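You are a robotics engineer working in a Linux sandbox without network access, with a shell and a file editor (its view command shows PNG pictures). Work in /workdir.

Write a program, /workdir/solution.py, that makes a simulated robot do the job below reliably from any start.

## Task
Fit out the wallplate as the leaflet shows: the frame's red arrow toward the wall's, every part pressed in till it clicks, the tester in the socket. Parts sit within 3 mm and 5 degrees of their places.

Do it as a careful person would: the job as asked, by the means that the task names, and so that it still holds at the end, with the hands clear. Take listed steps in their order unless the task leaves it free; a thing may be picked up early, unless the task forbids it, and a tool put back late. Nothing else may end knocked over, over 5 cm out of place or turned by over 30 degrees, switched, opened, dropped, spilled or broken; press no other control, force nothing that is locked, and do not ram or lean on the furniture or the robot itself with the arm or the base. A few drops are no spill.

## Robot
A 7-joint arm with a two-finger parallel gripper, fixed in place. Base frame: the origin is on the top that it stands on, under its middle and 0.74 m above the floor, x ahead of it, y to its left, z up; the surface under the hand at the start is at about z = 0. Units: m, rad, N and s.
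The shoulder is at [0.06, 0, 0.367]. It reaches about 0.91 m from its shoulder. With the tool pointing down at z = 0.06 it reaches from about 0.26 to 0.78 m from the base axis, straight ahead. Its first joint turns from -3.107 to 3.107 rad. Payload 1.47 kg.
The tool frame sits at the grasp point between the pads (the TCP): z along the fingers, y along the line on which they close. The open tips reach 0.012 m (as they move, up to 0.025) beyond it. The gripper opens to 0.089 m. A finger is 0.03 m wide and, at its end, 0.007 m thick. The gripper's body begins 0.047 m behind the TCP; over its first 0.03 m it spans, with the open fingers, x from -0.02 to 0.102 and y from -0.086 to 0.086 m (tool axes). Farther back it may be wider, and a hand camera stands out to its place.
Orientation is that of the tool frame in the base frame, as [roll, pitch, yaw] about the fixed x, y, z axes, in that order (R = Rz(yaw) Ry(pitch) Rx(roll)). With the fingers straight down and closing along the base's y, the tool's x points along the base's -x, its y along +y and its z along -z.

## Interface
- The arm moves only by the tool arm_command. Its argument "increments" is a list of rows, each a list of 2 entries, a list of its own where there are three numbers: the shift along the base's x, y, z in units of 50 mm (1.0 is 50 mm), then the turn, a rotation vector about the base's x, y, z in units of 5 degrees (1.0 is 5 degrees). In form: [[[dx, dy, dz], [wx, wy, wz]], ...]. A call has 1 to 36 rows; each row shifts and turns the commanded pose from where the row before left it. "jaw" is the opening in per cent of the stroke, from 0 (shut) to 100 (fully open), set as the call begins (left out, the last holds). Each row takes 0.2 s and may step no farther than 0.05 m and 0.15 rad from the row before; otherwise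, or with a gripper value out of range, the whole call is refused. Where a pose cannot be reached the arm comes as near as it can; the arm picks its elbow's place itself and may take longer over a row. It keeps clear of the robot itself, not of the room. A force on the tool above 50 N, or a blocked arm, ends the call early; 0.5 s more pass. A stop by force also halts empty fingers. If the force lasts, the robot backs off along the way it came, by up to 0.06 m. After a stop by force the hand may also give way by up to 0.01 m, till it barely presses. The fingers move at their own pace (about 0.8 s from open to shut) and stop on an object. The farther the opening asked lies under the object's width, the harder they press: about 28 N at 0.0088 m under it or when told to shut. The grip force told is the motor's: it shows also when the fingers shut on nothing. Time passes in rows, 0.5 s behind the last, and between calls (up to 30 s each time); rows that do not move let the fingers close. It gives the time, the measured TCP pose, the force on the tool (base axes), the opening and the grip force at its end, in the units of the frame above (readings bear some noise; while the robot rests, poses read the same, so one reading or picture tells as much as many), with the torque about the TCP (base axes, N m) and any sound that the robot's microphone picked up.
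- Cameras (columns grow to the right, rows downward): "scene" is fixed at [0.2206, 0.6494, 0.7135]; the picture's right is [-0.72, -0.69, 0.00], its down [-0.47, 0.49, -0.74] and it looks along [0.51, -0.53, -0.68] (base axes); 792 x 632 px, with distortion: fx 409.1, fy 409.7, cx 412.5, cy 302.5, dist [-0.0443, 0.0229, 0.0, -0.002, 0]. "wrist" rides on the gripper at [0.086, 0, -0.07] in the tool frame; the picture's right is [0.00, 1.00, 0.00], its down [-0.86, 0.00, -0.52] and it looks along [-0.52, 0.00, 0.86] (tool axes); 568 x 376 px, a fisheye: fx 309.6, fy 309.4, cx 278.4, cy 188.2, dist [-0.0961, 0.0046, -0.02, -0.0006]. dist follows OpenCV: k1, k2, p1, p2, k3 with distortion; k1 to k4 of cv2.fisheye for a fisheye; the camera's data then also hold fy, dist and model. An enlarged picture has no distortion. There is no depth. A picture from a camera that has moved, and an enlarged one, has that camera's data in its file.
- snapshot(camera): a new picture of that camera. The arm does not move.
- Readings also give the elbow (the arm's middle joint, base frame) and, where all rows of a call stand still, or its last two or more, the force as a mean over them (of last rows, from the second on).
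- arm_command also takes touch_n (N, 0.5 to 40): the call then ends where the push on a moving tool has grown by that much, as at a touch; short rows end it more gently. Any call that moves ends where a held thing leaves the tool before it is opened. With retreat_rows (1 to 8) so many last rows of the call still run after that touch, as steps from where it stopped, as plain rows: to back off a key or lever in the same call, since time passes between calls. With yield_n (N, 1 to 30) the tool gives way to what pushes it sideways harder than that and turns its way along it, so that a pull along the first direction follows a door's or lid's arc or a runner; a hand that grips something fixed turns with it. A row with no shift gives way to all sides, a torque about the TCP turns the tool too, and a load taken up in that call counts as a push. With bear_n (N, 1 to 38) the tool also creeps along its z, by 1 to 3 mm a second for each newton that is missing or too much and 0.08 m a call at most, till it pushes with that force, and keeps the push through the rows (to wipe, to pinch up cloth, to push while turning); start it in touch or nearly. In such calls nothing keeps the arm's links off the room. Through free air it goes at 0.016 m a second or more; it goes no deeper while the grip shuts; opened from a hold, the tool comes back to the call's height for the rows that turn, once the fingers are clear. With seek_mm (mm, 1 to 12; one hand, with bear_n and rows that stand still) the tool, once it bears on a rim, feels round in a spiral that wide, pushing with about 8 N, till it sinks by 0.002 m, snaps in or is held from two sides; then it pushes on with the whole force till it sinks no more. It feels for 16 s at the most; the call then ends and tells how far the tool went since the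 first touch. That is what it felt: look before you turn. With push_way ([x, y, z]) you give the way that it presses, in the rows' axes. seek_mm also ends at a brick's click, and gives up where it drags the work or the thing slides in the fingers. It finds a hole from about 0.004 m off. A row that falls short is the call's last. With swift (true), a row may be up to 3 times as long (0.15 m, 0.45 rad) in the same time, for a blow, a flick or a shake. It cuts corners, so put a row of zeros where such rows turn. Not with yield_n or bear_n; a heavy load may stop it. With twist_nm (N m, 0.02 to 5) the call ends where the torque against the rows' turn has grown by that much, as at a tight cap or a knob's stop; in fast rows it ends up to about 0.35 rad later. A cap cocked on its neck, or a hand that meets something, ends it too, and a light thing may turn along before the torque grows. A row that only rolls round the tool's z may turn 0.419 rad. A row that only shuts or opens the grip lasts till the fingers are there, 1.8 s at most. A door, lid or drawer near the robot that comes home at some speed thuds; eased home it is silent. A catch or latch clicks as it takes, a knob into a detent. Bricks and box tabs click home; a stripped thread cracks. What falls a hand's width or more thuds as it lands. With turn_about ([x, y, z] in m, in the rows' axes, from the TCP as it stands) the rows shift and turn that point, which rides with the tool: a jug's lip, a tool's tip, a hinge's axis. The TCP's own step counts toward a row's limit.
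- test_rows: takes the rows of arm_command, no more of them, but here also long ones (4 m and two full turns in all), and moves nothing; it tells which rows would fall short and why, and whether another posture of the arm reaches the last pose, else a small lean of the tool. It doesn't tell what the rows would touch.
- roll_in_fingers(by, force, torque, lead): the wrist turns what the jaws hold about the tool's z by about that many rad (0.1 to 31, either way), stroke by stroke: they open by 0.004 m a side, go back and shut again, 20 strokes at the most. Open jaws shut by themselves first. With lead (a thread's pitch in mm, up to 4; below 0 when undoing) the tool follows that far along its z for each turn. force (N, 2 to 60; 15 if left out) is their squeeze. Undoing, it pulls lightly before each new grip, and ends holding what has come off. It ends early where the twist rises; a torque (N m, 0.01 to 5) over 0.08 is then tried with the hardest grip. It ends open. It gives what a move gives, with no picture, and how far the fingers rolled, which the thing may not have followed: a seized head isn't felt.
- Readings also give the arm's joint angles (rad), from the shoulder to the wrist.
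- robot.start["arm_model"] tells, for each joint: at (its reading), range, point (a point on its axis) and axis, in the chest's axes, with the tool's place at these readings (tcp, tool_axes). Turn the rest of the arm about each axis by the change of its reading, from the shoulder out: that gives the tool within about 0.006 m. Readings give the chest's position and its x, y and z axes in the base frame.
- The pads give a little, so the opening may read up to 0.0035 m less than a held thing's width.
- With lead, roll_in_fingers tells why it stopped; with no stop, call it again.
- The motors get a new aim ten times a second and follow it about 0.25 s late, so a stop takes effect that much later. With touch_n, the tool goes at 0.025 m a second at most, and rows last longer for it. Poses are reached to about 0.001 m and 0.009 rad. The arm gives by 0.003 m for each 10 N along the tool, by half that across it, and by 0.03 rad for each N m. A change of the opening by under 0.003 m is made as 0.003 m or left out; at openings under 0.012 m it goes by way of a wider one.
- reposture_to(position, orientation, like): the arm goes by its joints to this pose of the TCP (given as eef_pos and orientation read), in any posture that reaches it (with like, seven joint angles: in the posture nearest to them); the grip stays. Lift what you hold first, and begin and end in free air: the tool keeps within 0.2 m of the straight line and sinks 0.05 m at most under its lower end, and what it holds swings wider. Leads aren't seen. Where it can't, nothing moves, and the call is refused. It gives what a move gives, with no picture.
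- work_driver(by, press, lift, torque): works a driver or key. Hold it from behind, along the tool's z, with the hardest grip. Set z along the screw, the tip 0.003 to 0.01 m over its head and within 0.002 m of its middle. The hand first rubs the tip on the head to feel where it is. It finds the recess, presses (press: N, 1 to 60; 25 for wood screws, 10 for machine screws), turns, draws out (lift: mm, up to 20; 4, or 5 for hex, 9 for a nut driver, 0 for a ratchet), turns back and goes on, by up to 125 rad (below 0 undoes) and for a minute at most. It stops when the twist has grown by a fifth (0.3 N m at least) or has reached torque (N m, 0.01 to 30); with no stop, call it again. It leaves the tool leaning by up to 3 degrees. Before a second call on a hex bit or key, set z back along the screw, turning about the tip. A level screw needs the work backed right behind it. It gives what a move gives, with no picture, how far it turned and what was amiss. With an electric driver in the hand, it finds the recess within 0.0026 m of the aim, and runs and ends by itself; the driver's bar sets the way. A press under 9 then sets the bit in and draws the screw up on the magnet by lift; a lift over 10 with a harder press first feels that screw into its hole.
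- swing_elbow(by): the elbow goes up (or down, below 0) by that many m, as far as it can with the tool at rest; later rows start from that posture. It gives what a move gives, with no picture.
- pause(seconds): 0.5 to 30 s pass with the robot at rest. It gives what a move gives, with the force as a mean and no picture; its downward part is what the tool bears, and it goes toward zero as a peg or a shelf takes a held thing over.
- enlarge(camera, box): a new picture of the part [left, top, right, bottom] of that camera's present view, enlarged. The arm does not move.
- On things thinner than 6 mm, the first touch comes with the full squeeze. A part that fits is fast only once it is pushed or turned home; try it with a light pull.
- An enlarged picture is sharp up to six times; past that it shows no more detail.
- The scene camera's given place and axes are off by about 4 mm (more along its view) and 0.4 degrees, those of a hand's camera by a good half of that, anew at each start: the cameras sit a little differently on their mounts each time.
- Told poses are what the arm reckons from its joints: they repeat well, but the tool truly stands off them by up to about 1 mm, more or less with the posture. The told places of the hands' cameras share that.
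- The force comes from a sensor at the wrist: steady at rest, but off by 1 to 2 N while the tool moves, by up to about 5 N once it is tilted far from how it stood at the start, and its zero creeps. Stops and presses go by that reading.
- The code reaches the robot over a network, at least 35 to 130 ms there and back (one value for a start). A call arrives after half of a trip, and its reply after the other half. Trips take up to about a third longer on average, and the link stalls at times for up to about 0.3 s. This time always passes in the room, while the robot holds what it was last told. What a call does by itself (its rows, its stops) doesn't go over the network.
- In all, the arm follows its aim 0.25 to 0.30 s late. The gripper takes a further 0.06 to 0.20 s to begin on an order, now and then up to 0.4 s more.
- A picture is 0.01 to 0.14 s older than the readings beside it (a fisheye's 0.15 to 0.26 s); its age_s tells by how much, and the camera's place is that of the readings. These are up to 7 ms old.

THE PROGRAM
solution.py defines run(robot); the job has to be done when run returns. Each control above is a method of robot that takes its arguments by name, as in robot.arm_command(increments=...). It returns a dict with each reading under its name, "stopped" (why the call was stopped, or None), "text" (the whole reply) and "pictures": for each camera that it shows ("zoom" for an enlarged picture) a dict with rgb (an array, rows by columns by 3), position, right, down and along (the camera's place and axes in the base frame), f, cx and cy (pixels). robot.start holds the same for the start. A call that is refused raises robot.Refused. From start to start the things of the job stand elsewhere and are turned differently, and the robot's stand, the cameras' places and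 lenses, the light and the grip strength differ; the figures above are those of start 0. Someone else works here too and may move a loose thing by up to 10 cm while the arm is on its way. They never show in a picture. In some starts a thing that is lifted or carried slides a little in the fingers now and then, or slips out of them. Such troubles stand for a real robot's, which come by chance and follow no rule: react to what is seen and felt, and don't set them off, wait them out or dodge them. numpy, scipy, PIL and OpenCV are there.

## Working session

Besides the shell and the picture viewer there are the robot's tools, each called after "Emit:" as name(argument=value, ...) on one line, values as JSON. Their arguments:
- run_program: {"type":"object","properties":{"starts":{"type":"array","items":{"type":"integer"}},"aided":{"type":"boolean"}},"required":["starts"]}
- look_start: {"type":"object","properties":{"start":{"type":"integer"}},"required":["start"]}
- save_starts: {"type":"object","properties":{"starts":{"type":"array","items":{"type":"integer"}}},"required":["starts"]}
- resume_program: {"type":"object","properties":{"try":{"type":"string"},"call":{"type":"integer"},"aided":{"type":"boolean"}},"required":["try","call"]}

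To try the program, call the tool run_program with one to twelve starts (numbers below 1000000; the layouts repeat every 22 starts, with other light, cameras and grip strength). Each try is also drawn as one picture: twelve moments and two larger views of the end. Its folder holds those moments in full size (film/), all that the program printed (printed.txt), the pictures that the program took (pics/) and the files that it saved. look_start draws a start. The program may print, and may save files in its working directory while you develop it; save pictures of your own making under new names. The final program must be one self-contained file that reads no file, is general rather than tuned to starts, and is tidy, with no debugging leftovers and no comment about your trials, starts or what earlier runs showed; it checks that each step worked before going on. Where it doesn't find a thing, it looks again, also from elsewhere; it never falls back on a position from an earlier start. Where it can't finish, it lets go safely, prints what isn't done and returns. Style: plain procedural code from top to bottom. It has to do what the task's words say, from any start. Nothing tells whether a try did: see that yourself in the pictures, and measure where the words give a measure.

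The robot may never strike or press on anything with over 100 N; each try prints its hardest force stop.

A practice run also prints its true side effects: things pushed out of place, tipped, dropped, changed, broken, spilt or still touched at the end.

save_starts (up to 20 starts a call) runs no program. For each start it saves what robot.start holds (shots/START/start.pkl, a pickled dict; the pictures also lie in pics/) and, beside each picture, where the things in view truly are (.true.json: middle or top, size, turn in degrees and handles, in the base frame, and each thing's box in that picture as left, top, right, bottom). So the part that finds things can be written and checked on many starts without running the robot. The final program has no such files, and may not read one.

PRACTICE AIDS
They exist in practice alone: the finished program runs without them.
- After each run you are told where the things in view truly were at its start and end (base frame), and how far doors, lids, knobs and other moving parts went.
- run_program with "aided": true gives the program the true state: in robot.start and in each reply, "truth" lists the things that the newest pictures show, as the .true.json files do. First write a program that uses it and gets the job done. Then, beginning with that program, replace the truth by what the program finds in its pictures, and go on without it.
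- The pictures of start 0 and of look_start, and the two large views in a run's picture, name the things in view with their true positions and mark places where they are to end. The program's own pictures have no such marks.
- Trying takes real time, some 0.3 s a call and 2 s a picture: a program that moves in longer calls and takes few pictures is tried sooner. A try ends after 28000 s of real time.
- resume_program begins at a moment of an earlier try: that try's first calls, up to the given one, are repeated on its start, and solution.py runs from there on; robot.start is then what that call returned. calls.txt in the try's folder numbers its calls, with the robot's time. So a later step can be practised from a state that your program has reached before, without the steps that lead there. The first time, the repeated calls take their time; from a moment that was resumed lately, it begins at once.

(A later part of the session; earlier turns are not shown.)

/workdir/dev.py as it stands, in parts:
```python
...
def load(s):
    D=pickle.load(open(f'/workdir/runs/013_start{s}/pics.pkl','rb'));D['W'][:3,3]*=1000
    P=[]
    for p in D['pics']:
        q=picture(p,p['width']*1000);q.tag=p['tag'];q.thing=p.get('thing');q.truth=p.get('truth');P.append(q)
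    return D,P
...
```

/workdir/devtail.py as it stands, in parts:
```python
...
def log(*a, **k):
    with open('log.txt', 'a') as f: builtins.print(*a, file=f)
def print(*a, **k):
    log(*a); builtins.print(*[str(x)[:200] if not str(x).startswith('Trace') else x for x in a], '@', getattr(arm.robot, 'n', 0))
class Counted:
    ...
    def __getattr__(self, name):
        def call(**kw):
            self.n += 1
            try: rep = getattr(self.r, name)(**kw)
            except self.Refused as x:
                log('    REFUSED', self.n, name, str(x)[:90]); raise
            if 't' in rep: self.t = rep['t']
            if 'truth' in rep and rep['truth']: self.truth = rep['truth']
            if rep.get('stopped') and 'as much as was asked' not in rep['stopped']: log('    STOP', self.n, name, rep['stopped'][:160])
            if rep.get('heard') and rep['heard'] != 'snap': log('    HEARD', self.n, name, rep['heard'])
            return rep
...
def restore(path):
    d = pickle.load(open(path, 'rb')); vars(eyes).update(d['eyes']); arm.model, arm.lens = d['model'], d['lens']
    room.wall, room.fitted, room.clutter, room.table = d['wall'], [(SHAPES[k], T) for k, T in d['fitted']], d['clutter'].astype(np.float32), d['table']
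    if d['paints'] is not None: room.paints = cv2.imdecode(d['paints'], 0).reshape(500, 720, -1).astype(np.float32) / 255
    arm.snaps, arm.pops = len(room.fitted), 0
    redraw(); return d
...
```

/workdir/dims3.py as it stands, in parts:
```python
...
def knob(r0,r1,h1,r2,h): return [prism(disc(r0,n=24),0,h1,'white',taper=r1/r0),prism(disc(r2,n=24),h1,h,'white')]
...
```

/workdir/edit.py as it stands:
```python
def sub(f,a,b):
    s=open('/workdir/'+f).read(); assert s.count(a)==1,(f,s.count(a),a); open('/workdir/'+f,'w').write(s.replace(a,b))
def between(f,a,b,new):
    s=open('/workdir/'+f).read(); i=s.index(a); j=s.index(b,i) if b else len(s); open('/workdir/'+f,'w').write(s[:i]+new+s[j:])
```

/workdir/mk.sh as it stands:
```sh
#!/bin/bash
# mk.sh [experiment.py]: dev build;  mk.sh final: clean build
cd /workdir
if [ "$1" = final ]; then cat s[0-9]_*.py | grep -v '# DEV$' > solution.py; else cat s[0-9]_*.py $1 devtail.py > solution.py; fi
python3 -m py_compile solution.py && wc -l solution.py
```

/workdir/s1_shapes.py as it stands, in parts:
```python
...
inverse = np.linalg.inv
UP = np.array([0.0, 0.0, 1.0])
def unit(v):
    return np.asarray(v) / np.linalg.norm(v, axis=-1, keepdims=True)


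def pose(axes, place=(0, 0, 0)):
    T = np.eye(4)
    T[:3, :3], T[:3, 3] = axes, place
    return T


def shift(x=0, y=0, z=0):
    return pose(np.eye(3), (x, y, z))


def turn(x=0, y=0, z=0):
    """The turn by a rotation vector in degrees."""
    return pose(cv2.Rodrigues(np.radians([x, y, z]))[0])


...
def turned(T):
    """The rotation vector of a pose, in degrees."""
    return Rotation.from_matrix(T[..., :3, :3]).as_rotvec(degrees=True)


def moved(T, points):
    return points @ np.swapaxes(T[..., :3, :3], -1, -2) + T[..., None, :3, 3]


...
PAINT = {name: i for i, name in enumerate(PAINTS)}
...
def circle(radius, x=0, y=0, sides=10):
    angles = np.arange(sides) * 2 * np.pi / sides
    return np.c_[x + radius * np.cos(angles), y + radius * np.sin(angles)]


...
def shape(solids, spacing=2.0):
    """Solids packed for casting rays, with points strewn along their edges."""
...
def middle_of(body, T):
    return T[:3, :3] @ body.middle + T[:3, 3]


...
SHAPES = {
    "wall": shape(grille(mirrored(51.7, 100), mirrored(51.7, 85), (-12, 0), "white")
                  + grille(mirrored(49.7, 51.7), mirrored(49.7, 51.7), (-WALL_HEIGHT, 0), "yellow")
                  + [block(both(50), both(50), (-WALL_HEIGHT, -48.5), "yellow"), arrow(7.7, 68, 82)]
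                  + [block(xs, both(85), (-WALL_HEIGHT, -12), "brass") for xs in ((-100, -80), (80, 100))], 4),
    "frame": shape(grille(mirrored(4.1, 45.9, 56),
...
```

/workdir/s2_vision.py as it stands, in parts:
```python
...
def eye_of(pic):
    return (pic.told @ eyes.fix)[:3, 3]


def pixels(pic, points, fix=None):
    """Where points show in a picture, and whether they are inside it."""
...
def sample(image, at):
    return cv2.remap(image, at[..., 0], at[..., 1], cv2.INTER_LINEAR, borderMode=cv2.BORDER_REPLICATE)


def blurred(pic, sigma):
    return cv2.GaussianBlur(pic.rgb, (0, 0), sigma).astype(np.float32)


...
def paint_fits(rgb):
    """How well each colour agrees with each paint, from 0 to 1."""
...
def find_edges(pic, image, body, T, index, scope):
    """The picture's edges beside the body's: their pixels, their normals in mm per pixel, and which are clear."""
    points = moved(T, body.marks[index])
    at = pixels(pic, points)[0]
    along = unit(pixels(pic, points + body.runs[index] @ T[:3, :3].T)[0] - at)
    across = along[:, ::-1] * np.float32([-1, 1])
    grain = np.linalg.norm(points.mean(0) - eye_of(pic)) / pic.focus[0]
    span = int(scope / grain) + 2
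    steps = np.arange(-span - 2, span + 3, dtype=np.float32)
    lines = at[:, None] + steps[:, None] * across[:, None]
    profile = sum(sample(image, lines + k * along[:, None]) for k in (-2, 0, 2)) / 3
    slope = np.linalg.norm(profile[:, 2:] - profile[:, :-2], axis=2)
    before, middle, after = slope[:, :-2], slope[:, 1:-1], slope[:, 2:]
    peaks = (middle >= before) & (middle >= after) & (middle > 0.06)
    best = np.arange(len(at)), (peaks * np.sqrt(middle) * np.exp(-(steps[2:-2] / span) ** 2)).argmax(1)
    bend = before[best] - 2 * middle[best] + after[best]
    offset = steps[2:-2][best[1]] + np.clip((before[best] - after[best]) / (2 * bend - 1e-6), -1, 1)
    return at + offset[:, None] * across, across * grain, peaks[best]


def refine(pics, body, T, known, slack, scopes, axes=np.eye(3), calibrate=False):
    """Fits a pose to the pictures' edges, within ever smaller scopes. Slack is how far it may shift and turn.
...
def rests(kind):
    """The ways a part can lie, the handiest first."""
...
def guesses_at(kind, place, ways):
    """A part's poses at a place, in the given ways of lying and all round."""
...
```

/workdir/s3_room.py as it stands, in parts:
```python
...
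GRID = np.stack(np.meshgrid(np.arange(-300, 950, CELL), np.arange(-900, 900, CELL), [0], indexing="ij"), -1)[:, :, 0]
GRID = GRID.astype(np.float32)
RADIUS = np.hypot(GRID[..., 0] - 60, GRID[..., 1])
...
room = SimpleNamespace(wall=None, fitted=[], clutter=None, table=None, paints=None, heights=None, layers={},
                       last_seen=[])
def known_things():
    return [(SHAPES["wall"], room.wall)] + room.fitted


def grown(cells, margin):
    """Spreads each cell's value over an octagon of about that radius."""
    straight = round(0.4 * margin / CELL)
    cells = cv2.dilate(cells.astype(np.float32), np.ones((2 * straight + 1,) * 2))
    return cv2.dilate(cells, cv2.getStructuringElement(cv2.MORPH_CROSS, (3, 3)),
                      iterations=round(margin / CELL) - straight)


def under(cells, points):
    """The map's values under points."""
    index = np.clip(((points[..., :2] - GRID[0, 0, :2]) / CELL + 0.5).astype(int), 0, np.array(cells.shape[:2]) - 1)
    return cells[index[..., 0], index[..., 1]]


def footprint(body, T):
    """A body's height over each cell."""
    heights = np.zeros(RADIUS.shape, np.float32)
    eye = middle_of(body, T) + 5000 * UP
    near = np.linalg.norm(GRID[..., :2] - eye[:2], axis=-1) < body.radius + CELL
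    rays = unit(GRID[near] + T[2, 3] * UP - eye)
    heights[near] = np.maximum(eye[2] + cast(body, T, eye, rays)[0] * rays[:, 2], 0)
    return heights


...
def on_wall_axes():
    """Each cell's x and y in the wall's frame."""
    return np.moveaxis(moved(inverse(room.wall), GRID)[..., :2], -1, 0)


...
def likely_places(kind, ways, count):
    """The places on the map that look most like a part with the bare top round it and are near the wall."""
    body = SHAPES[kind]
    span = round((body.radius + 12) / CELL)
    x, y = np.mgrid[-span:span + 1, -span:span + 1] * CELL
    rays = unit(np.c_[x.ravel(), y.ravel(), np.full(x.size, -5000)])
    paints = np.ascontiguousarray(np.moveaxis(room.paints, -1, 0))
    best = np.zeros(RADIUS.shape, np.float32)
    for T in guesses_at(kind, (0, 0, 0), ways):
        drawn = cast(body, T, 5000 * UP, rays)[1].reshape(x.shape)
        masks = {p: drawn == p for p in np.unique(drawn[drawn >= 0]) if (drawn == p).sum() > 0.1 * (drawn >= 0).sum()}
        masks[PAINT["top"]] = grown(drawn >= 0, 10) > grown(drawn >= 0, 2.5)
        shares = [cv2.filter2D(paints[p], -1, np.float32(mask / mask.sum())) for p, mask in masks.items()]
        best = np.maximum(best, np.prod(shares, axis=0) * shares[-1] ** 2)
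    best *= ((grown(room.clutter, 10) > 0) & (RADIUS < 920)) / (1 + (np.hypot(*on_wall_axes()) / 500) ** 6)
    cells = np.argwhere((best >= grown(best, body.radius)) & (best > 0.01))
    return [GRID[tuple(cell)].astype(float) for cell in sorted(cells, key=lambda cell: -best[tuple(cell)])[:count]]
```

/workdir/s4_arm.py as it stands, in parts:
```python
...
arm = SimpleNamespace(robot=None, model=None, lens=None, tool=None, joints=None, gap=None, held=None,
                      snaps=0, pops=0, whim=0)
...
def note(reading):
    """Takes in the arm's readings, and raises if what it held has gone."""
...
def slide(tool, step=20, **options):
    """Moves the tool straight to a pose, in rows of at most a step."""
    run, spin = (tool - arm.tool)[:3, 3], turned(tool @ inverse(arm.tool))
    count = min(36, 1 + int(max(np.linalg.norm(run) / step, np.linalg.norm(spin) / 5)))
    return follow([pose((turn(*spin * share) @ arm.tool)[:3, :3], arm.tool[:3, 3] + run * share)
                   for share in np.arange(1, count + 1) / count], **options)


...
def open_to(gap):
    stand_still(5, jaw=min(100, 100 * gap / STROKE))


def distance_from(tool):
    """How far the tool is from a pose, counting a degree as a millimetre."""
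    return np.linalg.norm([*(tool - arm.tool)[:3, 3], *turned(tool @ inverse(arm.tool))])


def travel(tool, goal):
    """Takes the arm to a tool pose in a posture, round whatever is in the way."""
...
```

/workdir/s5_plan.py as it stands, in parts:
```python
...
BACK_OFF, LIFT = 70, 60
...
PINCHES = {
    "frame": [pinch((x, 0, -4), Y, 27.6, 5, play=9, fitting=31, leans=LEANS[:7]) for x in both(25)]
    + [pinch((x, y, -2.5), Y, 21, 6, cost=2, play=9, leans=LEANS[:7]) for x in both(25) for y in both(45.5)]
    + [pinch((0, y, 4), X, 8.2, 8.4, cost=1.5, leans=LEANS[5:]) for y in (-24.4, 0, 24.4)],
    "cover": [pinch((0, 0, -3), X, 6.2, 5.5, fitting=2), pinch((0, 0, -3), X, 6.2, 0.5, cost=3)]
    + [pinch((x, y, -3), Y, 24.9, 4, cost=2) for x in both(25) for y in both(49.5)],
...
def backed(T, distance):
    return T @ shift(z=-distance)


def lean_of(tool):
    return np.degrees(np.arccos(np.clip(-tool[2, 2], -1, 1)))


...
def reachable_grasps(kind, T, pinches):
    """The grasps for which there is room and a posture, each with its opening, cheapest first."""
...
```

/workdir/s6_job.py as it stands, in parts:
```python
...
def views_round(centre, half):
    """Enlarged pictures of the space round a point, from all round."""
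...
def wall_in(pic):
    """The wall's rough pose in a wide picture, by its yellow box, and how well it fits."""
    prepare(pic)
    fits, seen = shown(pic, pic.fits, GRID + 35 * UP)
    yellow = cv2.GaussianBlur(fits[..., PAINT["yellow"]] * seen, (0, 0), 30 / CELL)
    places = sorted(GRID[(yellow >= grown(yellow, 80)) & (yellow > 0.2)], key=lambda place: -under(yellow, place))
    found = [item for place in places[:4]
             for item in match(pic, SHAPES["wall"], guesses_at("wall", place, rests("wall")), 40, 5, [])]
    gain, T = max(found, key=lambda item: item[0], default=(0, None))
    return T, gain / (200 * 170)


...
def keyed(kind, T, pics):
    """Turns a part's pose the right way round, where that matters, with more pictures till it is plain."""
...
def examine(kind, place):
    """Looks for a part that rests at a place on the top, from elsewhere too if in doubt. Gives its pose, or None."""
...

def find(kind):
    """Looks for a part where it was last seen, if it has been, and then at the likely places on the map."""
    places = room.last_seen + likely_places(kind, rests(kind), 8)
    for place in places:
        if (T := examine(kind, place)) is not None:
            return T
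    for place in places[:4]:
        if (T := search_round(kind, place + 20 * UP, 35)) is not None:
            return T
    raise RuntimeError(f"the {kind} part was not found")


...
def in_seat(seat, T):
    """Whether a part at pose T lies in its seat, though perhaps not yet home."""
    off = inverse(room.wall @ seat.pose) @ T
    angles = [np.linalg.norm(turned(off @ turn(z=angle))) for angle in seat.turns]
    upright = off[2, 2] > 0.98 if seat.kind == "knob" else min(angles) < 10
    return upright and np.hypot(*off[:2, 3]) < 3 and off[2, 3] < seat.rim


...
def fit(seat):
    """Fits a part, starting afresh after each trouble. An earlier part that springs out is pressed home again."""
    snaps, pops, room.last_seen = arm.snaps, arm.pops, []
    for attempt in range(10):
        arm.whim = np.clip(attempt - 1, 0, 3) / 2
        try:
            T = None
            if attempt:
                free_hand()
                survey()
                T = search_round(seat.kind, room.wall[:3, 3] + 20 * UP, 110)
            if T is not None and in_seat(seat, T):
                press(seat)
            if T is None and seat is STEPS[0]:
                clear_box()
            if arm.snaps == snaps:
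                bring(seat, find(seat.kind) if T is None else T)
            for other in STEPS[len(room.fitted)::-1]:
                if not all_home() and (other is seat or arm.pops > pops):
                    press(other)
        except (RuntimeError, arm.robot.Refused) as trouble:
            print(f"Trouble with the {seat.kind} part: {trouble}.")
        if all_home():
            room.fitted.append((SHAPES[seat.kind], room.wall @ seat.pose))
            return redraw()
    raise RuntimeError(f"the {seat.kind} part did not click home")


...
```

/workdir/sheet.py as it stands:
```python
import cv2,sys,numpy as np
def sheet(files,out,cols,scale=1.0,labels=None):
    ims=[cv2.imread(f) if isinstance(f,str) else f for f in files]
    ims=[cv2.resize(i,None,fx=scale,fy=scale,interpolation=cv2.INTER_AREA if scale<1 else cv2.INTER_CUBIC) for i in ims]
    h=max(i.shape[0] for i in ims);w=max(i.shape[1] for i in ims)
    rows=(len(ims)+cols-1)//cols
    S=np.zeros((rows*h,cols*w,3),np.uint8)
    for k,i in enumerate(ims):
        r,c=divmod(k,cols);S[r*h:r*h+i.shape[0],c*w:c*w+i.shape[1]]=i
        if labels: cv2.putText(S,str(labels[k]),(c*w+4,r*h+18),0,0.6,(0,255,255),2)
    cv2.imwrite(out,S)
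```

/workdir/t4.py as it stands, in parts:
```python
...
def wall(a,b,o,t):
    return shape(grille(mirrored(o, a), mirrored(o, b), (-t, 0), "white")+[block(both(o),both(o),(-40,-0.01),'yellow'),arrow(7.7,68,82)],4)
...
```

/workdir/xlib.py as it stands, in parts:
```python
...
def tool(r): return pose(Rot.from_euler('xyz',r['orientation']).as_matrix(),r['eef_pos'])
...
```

```bash
cd /workdir && python3 - <<'E'
from edit import *
sub('devtail.py',"log('    REFUSED', self.n, name, str(x)[:90]); raise","log('    REFUSED', self.n, name, str(x)[:20], arm.joints.round(2), np.round(kw.get('like', 0), 2)); raise")
E
cat > x11.py <<'E'


def experiment(robot):
    restore('/workdir/runs/022_start7/state0.pkl'); note(robot.pause(seconds=0.5))
    print(arm.model.limits)
    T = examine('knob', np.array([358, -158, 0.]))
    options = [g for g in reachable_grasps('knob', T, PINCHES['knob']) if lean_of(g.tool) > 40]
    for g in options[:3]:
        log('goal', g.joints.round(2), g.tool[:3, 2].round(2), g.tool[:3, 0].round(2), (backed(g.tool, 70))[:3, 3].round())
        open_to(g.gap)
        try: travel(backed(g.tool, BACK_OFF), g.joints)
        except RuntimeError as x: log(x)
        log('at', arm.joints.round(2), (arm.tool)[:3, 3].round(), distance_from(backed(g.tool, 70)))
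        log(robot.test_rows(increments=[[((backed(g.tool, 70) - arm.tool)[:3, 3] / 50).tolist(), (turned(g.tool @ inverse(arm.tool)) / 5).tolist()]])['text'][:400])
E
./mk.sh x11.py
```

```text
1742 solution.py
```

Emit:
resume_program(try="022_start7", call=58, aided=true)

```text
start 7: the program ran to its end; ended at 93 s after 18 calls; force stops 0; side effects: none; picture: runs/023_start7/film.png
truly, at the start (base frame, m): grey support frame middle [0.684, 0.297, 0.006], turned -141.0 degrees; white switch module middle [0.534, 0.557, 0.011], turned -163.0 degrees; white switch module middle [0.287, 0.128, 0.011], turned -98.0 degrees; blue dimmer module middle [0.357, 0.233, 0.012], turned -128.0 degrees; yellow bell push module middle [0.663, 0.43, 0.011], turned 133.0 degrees; black aerial module middle [0.547, 0.442, 0.012], turned -129.0 degrees; red socket module middle [0.651, 0.135, 0.011], turned 0.0 degrees; white cover plate middle [0.409, -0.026, 0.006], turned -110.0 degrees; white dimmer knob middle [0.358, -0.158, 0.008], turned 180.0 degrees; orange socket tester middle [0.421, 0.302, 0.011], turned 127.0 degrees; leaflet middle [0.703, -0.024, 0.133], turned -135.0 degrees
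truly, at the end (base frame, m): grey support frame middle [0.684, 0.297, 0.006], turned -141.0 degrees; white switch module middle [0.534, 0.557, 0.011], turned -163.0 degrees; white switch module middle [0.287, 0.128, 0.011], turned -98.0 degrees; blue dimmer module middle [0.357, 0.233, 0.012], turned -128.0 degrees; yellow bell push module middle [0.663, 0.43, 0.011], turned 133.0 degrees; black aerial module middle [0.547, 0.442, 0.012], turned -129.0 degrees; red socket module middle [0.651, 0.135, 0.011], turned 0.0 degrees; white cover plate middle [0.409, -0.026, 0.006], turned -110.0 degrees; white dimmer knob middle [0.358, -0.158, 0.008], turned 180.0 degrees; orange socket tester middle [0.421, 0.302, 0.011], turned 127.0 degrees; blue adaptor middle [0.255, -0.184, 0.021], turned -135.0 degrees; pressure gauge middle [0.202, -0.117, 0.023], turned -135.0 degrees; long brown pipe middle [0.202, -0.237, 0.043], turned -135.0 degrees; short brown pipe middle [0.149, -0.184, 0.026], turned -135.0 degrees; white test cap middle [0.127, -0.064, 0.013], turned -135.0 degrees; orange strainer washer middle [0.099, -0.134, 0.008], turned -135.0 degrees
[[-3.05433 -2.02458 -3.05433 -0.05236 -3.05433 -1.65806 -3.05433]
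 [ 3.05433  2.05949  3.05433  3.15905  3.05433  3.10669  3.05433]] @ 1
END call 18 t 93 cpu 2 @ 18
```

```bash
cd /workdir && cat runs/023_start7/log.txt | cut -c1-300; sed -n 55,70p runs/022_start7/calls.txt; ls runs/022_start7/film | head -20
```

```text
[[-3.05433 -2.02458 -3.05433 -0.05236 -3.05433 -1.65806 -3.05433]
 [ 3.05433  2.05949  3.05433  3.15905  3.05433  3.10669  3.05433]]
  identify knob knob 0.91 [ 358.  -158.     0.1] [ 0.  0. -6.]
  margin 28
goal [-0.32  0.93  0.59  2.78  1.18 -1.38  0.29] [ 0.29 -0.64 -0.71] [ 0.29 -0.64  0.71] [ 334. -105.   80.]
at [-0.26  0.9   0.55  2.78  1.19 -1.34  0.32] [ 334. -104.   80.] 0.906822659755047
every row is in reach
goal [ 0.02  0.51 -0.    2.27 -0.72  1.03  2.8 ] [-0.41 -0.57 -0.71] [-0.41 -0.57  0.71] [ 392. -110.   80.]
at [ 0.04  0.51 -0.02  2.27 -0.71  1.03  2.79] [ 392. -110.   80.] 0.2838328873934846
every row is in reach
END call 18 t 93 cpu 2
55 65.7 s pause
56 65.8 s snapshot
57 67.9 s reposture_to
58 69.0 s pause
59 69.1 s snapshot
60 73.0 s reposture_to
61 74.1 s pause
62 74.2 s enlarge
63 76.9 s arm_command
64 78.6 s reposture_to
65 84.6 s arm_command
66 86.2 s reposture_to
67 88.7 s arm_command
00_0s.png
01_6s.png
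02_19s.png
03_26s.png
04_31s.png
05_43s.png
06_49s.png
07_60s.png
08_66s.png
09_73s.png
10_85s.png
11_89s.png
```

```bash
cd /workdir && cat > t34.py <<'E'
from dev import *
def ring_places(pics, points, radius):
    scores = []
    for pic in pics:
        across = unit(np.cross((points - eye_of(pic))[:, None], moved(pose(pic.told[:3, :3]), np.c_[circle(1, sides=24), np.zeros(24)])))
        rings = points[:, None, None] + across[:, :, None] * (radius + np.arange(-3, 4, 1.0))[:, None]
        light = np.log(sample(blurred(pic, 1), pixels(pic, rings)[0].reshape(len(points), -1, 2)).sum(-1) + 20).reshape(rings.shape[:3])
        slope = abs(np.diff(light)).max(-1)
        inner = paint_fits(sample(blurred(pic, 1), pixels(pic, rings[:,:,0] * 0.7 + 0.3 * points[:, None])[0]))[..., PAINT['white']]
        scores.append((np.minimum(slope / 0.03, 1) * inner).mean(1))
    return np.array(scores)
if __name__=='__main__':
  for s in (0,8):
    restore(f'runs/022_start{s}/state0.pkl');d=pickle.load(open(f'runs/022_start{s}/knob.pkl','rb'))
    t0=time.time();x,y=on_wall_axes();on=(abs(x)<100)&(abs(y)<85)
    points=GRID[on]+(room.heights[on][:,None]+8)*UP
    sc=ring_places(d['pics'],points,11);m=np.zeros(RADIUS.shape,np.float32);m[on]=sc.mean(0)
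    pk=np.argwhere((m>=grown(m,15))&(m>0.1));pk=sorted(pk,key=lambda c:-m[tuple(c)])[:5]
    print(middle_of(SHAPES['knob'],d['goal']).round(1),[(GRID[tuple(c)][:2].tolist(),m[tuple(c)].round(2).item()) for c in pk],time.time()-t0)
    place=GRID[tuple(pk[0])]+room.heights[tuple(pk[0])]*UP
    for tag in ('pics','near'):
      R=[refine(d[tag],SHAPES['knob'],T,known_things(),(5,5,0.03,0.1,0.1,10),(3,2,1.5,1,0.6)) for T in guesses_at('knob',place,rests('knob'))]
      print(tag,[round(float(q),2) for T,q in R],R[0][0][:3,3].round(1),time.time()-t0)
E
python3 t34.py
```

```text
[456.7 118.2  60. ] [([455.0, 117.5], 1.0), ([485.0, 72.5], 0.7599999904632568), ([607.5, 195.0], 0.7400000095367432), ([382.5, 175.0], 0.7300000190734863), ([505.0, 295.0], 0.7300000190734863)] 1.2866852283477783
pics [0.64, 0.17, 0.19, 0.17, 0.24, 0.17, 0.13, 0.14, 0.14, 0.22, 0.26, 0.2, 0.21, 0.18, 0.22, 0.18, 0.32, 0.31, 0.24, 0.26, 0.13, 0.26, 0.23, 0.21, 0.22, 0.22] [457.9 118.8  52.5] 2.855630874633789
near [0.7, 0.24, 0.24, 0.26, 0.2, 0.19, 0.17, 0.17, 0.26, 0.31, 0.29, 0.27, 0.24, 0.22, 0.29, 0.35, 0.23, 0.19, 0.27, 0.27, 0.29, 0.31, 0.28, 0.3, 0.24, 0.21] [457.6 118.3  52.5] 4.500718116760254
[527.2 117.4  60.2] [([527.5, 115.0], 1.0), ([552.5, 75.0], 0.7200000286102295), ([452.5, 175.0], 0.699999988079071), ([680.0, 195.0], 0.699999988079071), ([607.5, 142.5], 0.5699999928474426)] 1.1783552169799805
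pics [0.28, 0.2, 0.19, 0.18, 0.22, 0.24, 0.24, 0.27, 0.24, 0.21, 0.13, 0.2, 0.25, 0.31, 0.27, 0.29, 0.22, 0.24, 0.22, 0.21, 0.16, 0.21, 0.14, 0.21, 0.22, 0.17] [527.  115.1  52.8] 2.710228443145752
near [0.51, 0.23, 0.11, 0.27, 0.23, 0.24, 0.19, 0.16, 0.17, 0.2, 0.26, 0.18, 0.19, 0.17, 0.18, 0.2, 0.23, 0.21, 0.13, 0.14, 0.26, 0.21, 0.14, 0.21, 0.23, 0.15] [528.7 117.1  52.8] 4.173330307006836
```

```bash
cd /workdir && cat > t35.py <<'E'
from t34 import *
import dev
orig=dev.find_edges
for gain in (1,1.5,2.5):
  dev.find_edges=lambda pic,image,*a: orig(pic,image*gain,*a)
  for s in (0,8):
    restore(f'runs/022_start{s}/state0.pkl');d=pickle.load(open(f'runs/022_start{s}/knob.pkl','rb'))
    mid=middle_of(SHAPES['knob'],d['goal']);out=[]
    for off in ((1.5,1,0),(-22,14,0),(16,-20,0)):
      place=(mid+off)*(1,1,0)+52.5*UP
      R=[refine(d['near'],SHAPES['knob'],T,known_things(),(5,5,0.03,0.1,0.1,10),(3,2,1.5,1,0.6)) for T in guesses_at('knob',place,rests('knob'))[::2]]
      out.append((round(R[0][1],2).item(),round(max(q for T,q in R[1:-1]),2).item()))
    T=refine(d['near'],SHAPES['knob'],d['goal'],known_things(),(5,5,0.03,0.1,0.1,10),(3,2,1.5,1,0.6))[0]
    print(gain,s,out,[round(refine([p],SHAPES['knob'],T,known_things(),(3, 3, 0.03, 0.1, 0.1, 3), (3, 2, 1.5, 1, 0.6))[1],2).item() for p in d['near']])
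E
python3 t35.py
```

```text
1 0 [(0.83, 0.38), (0.0, 0.02), (0.06, 0.05)] [0.82, 0.81, 0.78, 0.74]
1 8 [(0.51, 0.26), (0.0, 0.03), (0.04, 0.05)] [0.56, 0.35, 0.67, 0.2]
1.5 0 [(0.85, 0.41), (0.0, 0.03), (0.06, 0.07)] [0.83, 0.88, 0.84, 0.85]
1.5 8 [(0.77, 0.37), (0.0, 0.03), (0.07, 0.07)] [0.88, 0.71, 0.81, 0.8]
2.5 0 [(0.85, 0.49), (0.0, 0.03), (0.1, 0.23)] [0.89, 0.94, 0.95, 0.9]
2.5 8 [(0.86, 0.45), (0.0, 0.06), (0.06, 0.08)] [0.94, 0.78, 0.88, 0.88]
```

```bash
cd /workdir && python3 - <<'E'
from edit import *
sub('s2_vision.py','(middle > 0.06)','(middle > 0.04)')
open('s2_vision.py','a').write('''

def rim_seen(pic, points, radius):
    """How plainly a picture shows a white patch with a rim of about a radius round each point, from 0 to 1."""
    spokes = unit(np.cross((points - eye_of(pic))[:, None], circle(1, sides=24) @ pic.told[:3, :2].T))
    rings = points[:, None, None] + spokes[:, :, None] * (radius + np.array([-5, -3, -2, -1, 0, 1, 2, 3]))[:, None]
    rgb = sample(blurred(pic, 1), pixels(pic, rings.reshape(len(points), -1, 3))[0]).reshape(rings.shape)
    steps = abs(np.diff(np.log(rgb[:, :, 1:].sum(-1) + 20))).max(-1)
    return (np.tanh(steps / 0.025) * paint_fits(rgb[:, :, 0])[..., PAINT["white"]]).mean(1)
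''')
sub('s3_room.py','''def footprint(''','''def peaks_of(cells, radius, least):
    """The places at which the map's values are highest within a radius, and over a least value; the highest first."""
    places = GRID[(cells >= grown(cells, radius)) & (cells > least)].astype(float)
    return list(places[np.argsort(-under(cells, places))])


def footprint(''')
between('s3_room.py','    cells = np.argwhere((best',None,'''    return peaks_of(best, body.radius, 0.01)[:count]
''')
sub('s6_job.py','''    places = sorted(GRID[(yellow >= grown(yellow, 80)) & (yellow > 0.2)], key=lambda place: -under(yellow, place))
    found = [item for place in places[:4]
''','''    found = [item for place in peaks_of(yellow, 80, 0.2)[:4]
''')
sub('s6_job.py','''def find(kind):''','''def knob_on_white():
    """Looks for the knob on the wall's white face, where only its shading shows. Gives its pose, or None."""
    x, y = on_wall_axes()
    face, rims = (abs(x) < 100) & (abs(y) < 85), np.zeros(RADIUS.shape, np.float32)
    points = GRID[face] + (room.heights[face, None] + 8) * UP
    rims[face] = np.mean([rim_seen(pic, points, 11) for pic in views_round(room.wall[:3, 3], 125)], axis=0)
    log("  rims", [(p[:2].tolist(), round(float(under(rims, p)), 2)) for p in peaks_of(rims, 15, 0.5)[:4]])  # DEV
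    for place in peaks_of(rims, 15, 0.7)[:3]:
        place[2] = under(room.heights, place)
        pics = views_round(place + 8 * UP, 40)
        fits = [refine(pics, SHAPES["knob"], T, known_things(), (5, 5, 2, 3, 3, 10), (4, 3, 2, 1.5, 1, 0.6))
                for T in guesses_at("knob", place, rests("knob")[:2])]
        T, outline = max(fits, key=lambda item: item[1])
        log("  faint", round(outline, 2), T[:3, 3].round(1), turned(T).round())  # DEV
        if outline > 0.6:
            return keyed("knob", T, pics)
    return None


def find(kind):''')
sub('s6_job.py','''            if T is not None and in_seat(seat, T):''','''                if T is None and seat.kind == "knob":
                    T = knob_on_white()
            if T is not None and in_seat(seat, T):''')
E
cat > t36.py <<'E'
from dev import *
import dev
for s in (0,8):
    restore(f'runs/022_start{s}/state0.pkl');d=pickle.load(open(f'runs/022_start{s}/knob.pkl','rb'))
    dev.views_round=lambda c,h: d['pics'] if h>100 else d['near']
    dev.look_at=lambda *a: None
    print(knob_on_white().round(1))
E
python3 t36.py; cat t20.py | head -40; cat t7.py
```

```text
  rims [([457.5, 117.5], 0.99), ([485.0, 72.5], 0.75), ([382.5, 175.0], 0.74), ([505.0, 295.0], 0.74)]
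  faint 0.84 [457.6 118.4  52.7] [ 0. -0. -2.]
  margin 121
[[  1.    0.   -0.  457.6]
 [ -0.    1.   -0.  118.4]
 [  0.    0.    1.   52.7]
 [  0.    0.    0.    1. ]]
  rims [([527.5, 115.0], 0.97), ([552.5, 75.0], 0.71), ([452.5, 175.0], 0.7), ([677.5, 192.5], 0.69)]
  faint 0.82 [528.7 116.9  52.8] [-0. -0. -8.]
  margin 120
[[  1.    0.1  -0.  528.7]
 [ -0.1   1.    0.  116.9]
 [  0.   -0.    1.   52.8]
 [  0.    0.    0.    1. ]]
from t15 import *
ims=[]
for run,st,kind,S in (('018_start7',5,'white',['796','802','810','814']),('018_start0',9,'knob',['1171','1177','1185','1189']),('018_start8',7,'cover',['855','861','870','875'])):
    restore(f'runs/{run}/state{st}.pkl')
    pics=[shot(run,n+'_zoom',88) for n in S];t=time.time()
    P=strange_places(pics,SHAPES[kind],room.wall[:3,3]+20*UP,100,known_things());print(P.round(),round(time.time()-t,1))
    T,q=recognise_loose(pics,kind,P[0],known_things())
    T,m=right_way_round(pics,kind,T,known_things())
    L=inverse(room.wall)@T
    print(run,round(q,2),round(m),L[:3,3].round(1),turned(L).round(),middle_of(SHAPES[kind],T).round(1),round(time.time()-t,1))
    ims+=[draw(p,SHAPES[kind],T,known_things())[130:430,130:430] for p in pics]
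sheet(ims,'tmp/a.png',4)
from dev import *
res=pickle.load(open('tmp/res.pkl','rb'));maps=pickle.load(open('tmp/maps.pkl','rb'))
def things(s):
    d={}
    for f in glob.glob(f'shots/{s}/pics/*.true.json'):
        for t in json.load(open(f))['things']: d[(t['name'],tuple(t['centre']))]=t
    D,P=load(s)
    for p in P:
        for t in p.truth or []: d[(t['name'],tuple(t['centre']))]=t
    return list(d.values())
if __name__=='__main__':
  for s in SETS:
    m=maps[s];room.wall=res[s]['W'];room.clutter=m['clutter'].astype(np.float32);room.table=m['table'];room.paints=m['paints'].astype(np.float32);redraw()
    TH=things(s);line='';t0=time.time()
    for k in ('frame','cover','black','yellow','white','red','blue','tester','knob'):
        pl=likely_places(k,rests(k)[:2],8)
        for t in TH:
            if KIND.get(t['name'])==k:
                d=[np.hypot(*(p[:2]-1000*np.array(t['centre'][:2]))) for p in pl]+[999]
                line+=' %s#%d %.0f'%(k[:3],np.argmin(d),min(d))
    print(s,line,round(time.time()-t0,1))
    print('    low:',[(t['name'][:12],int(1000*t['foot_top_z'][1]),int(under(grown(room.heights,8),1000*np.array(t['centre'])))) for t in TH if under(grown(room.heights,8),1000*np.array(t['centre']))<1000*t['foot_top_z'][1]-3 and np.hypot(*t['centre'][:2])<0.9])
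```

```bash
cd /workdir && python3 - <<'E'
from edit import *
sub('s6_job.py','guesses_at("knob", place, rests("knob")[:2])','guesses_at("knob", place, rests("knob"))')
E
cat > x12.py <<'E'


DROPS = {}
def hook(name, seat):
    if not DROPS:
        rng = np.random.default_rng(int(abs(arm.robot.start['pictures']['scene']['position'][0]) * 1e5)); DROPS['n'] = 0
        DROPS[9] = (turn(z=rng.uniform(0, 360))[:2, 0] * rng.uniform(10, 60), rng.choice([0, 15, 30]))
    k = len(room.fitted)
    if k in DROPS:
        (x, y), z = DROPS.pop(k)
        slide(shift(0, 0, z + 5) @ arm.tool); slide(shift(x, y, 0) @ arm.tool) if np.hypot(*((inverse(room.wall) @ shift(x, y, 0) @ arm.tool)[:2, 3] - (25, -24))) > 45 else None
        w = arm.held.width; arm.held = None; open_to(w + 6)
        log('  DROP', round(x), round(y), z)
        raise RuntimeError('dev drop')
E
./mk.sh x12.py
```

```text
1776 solution.py
```

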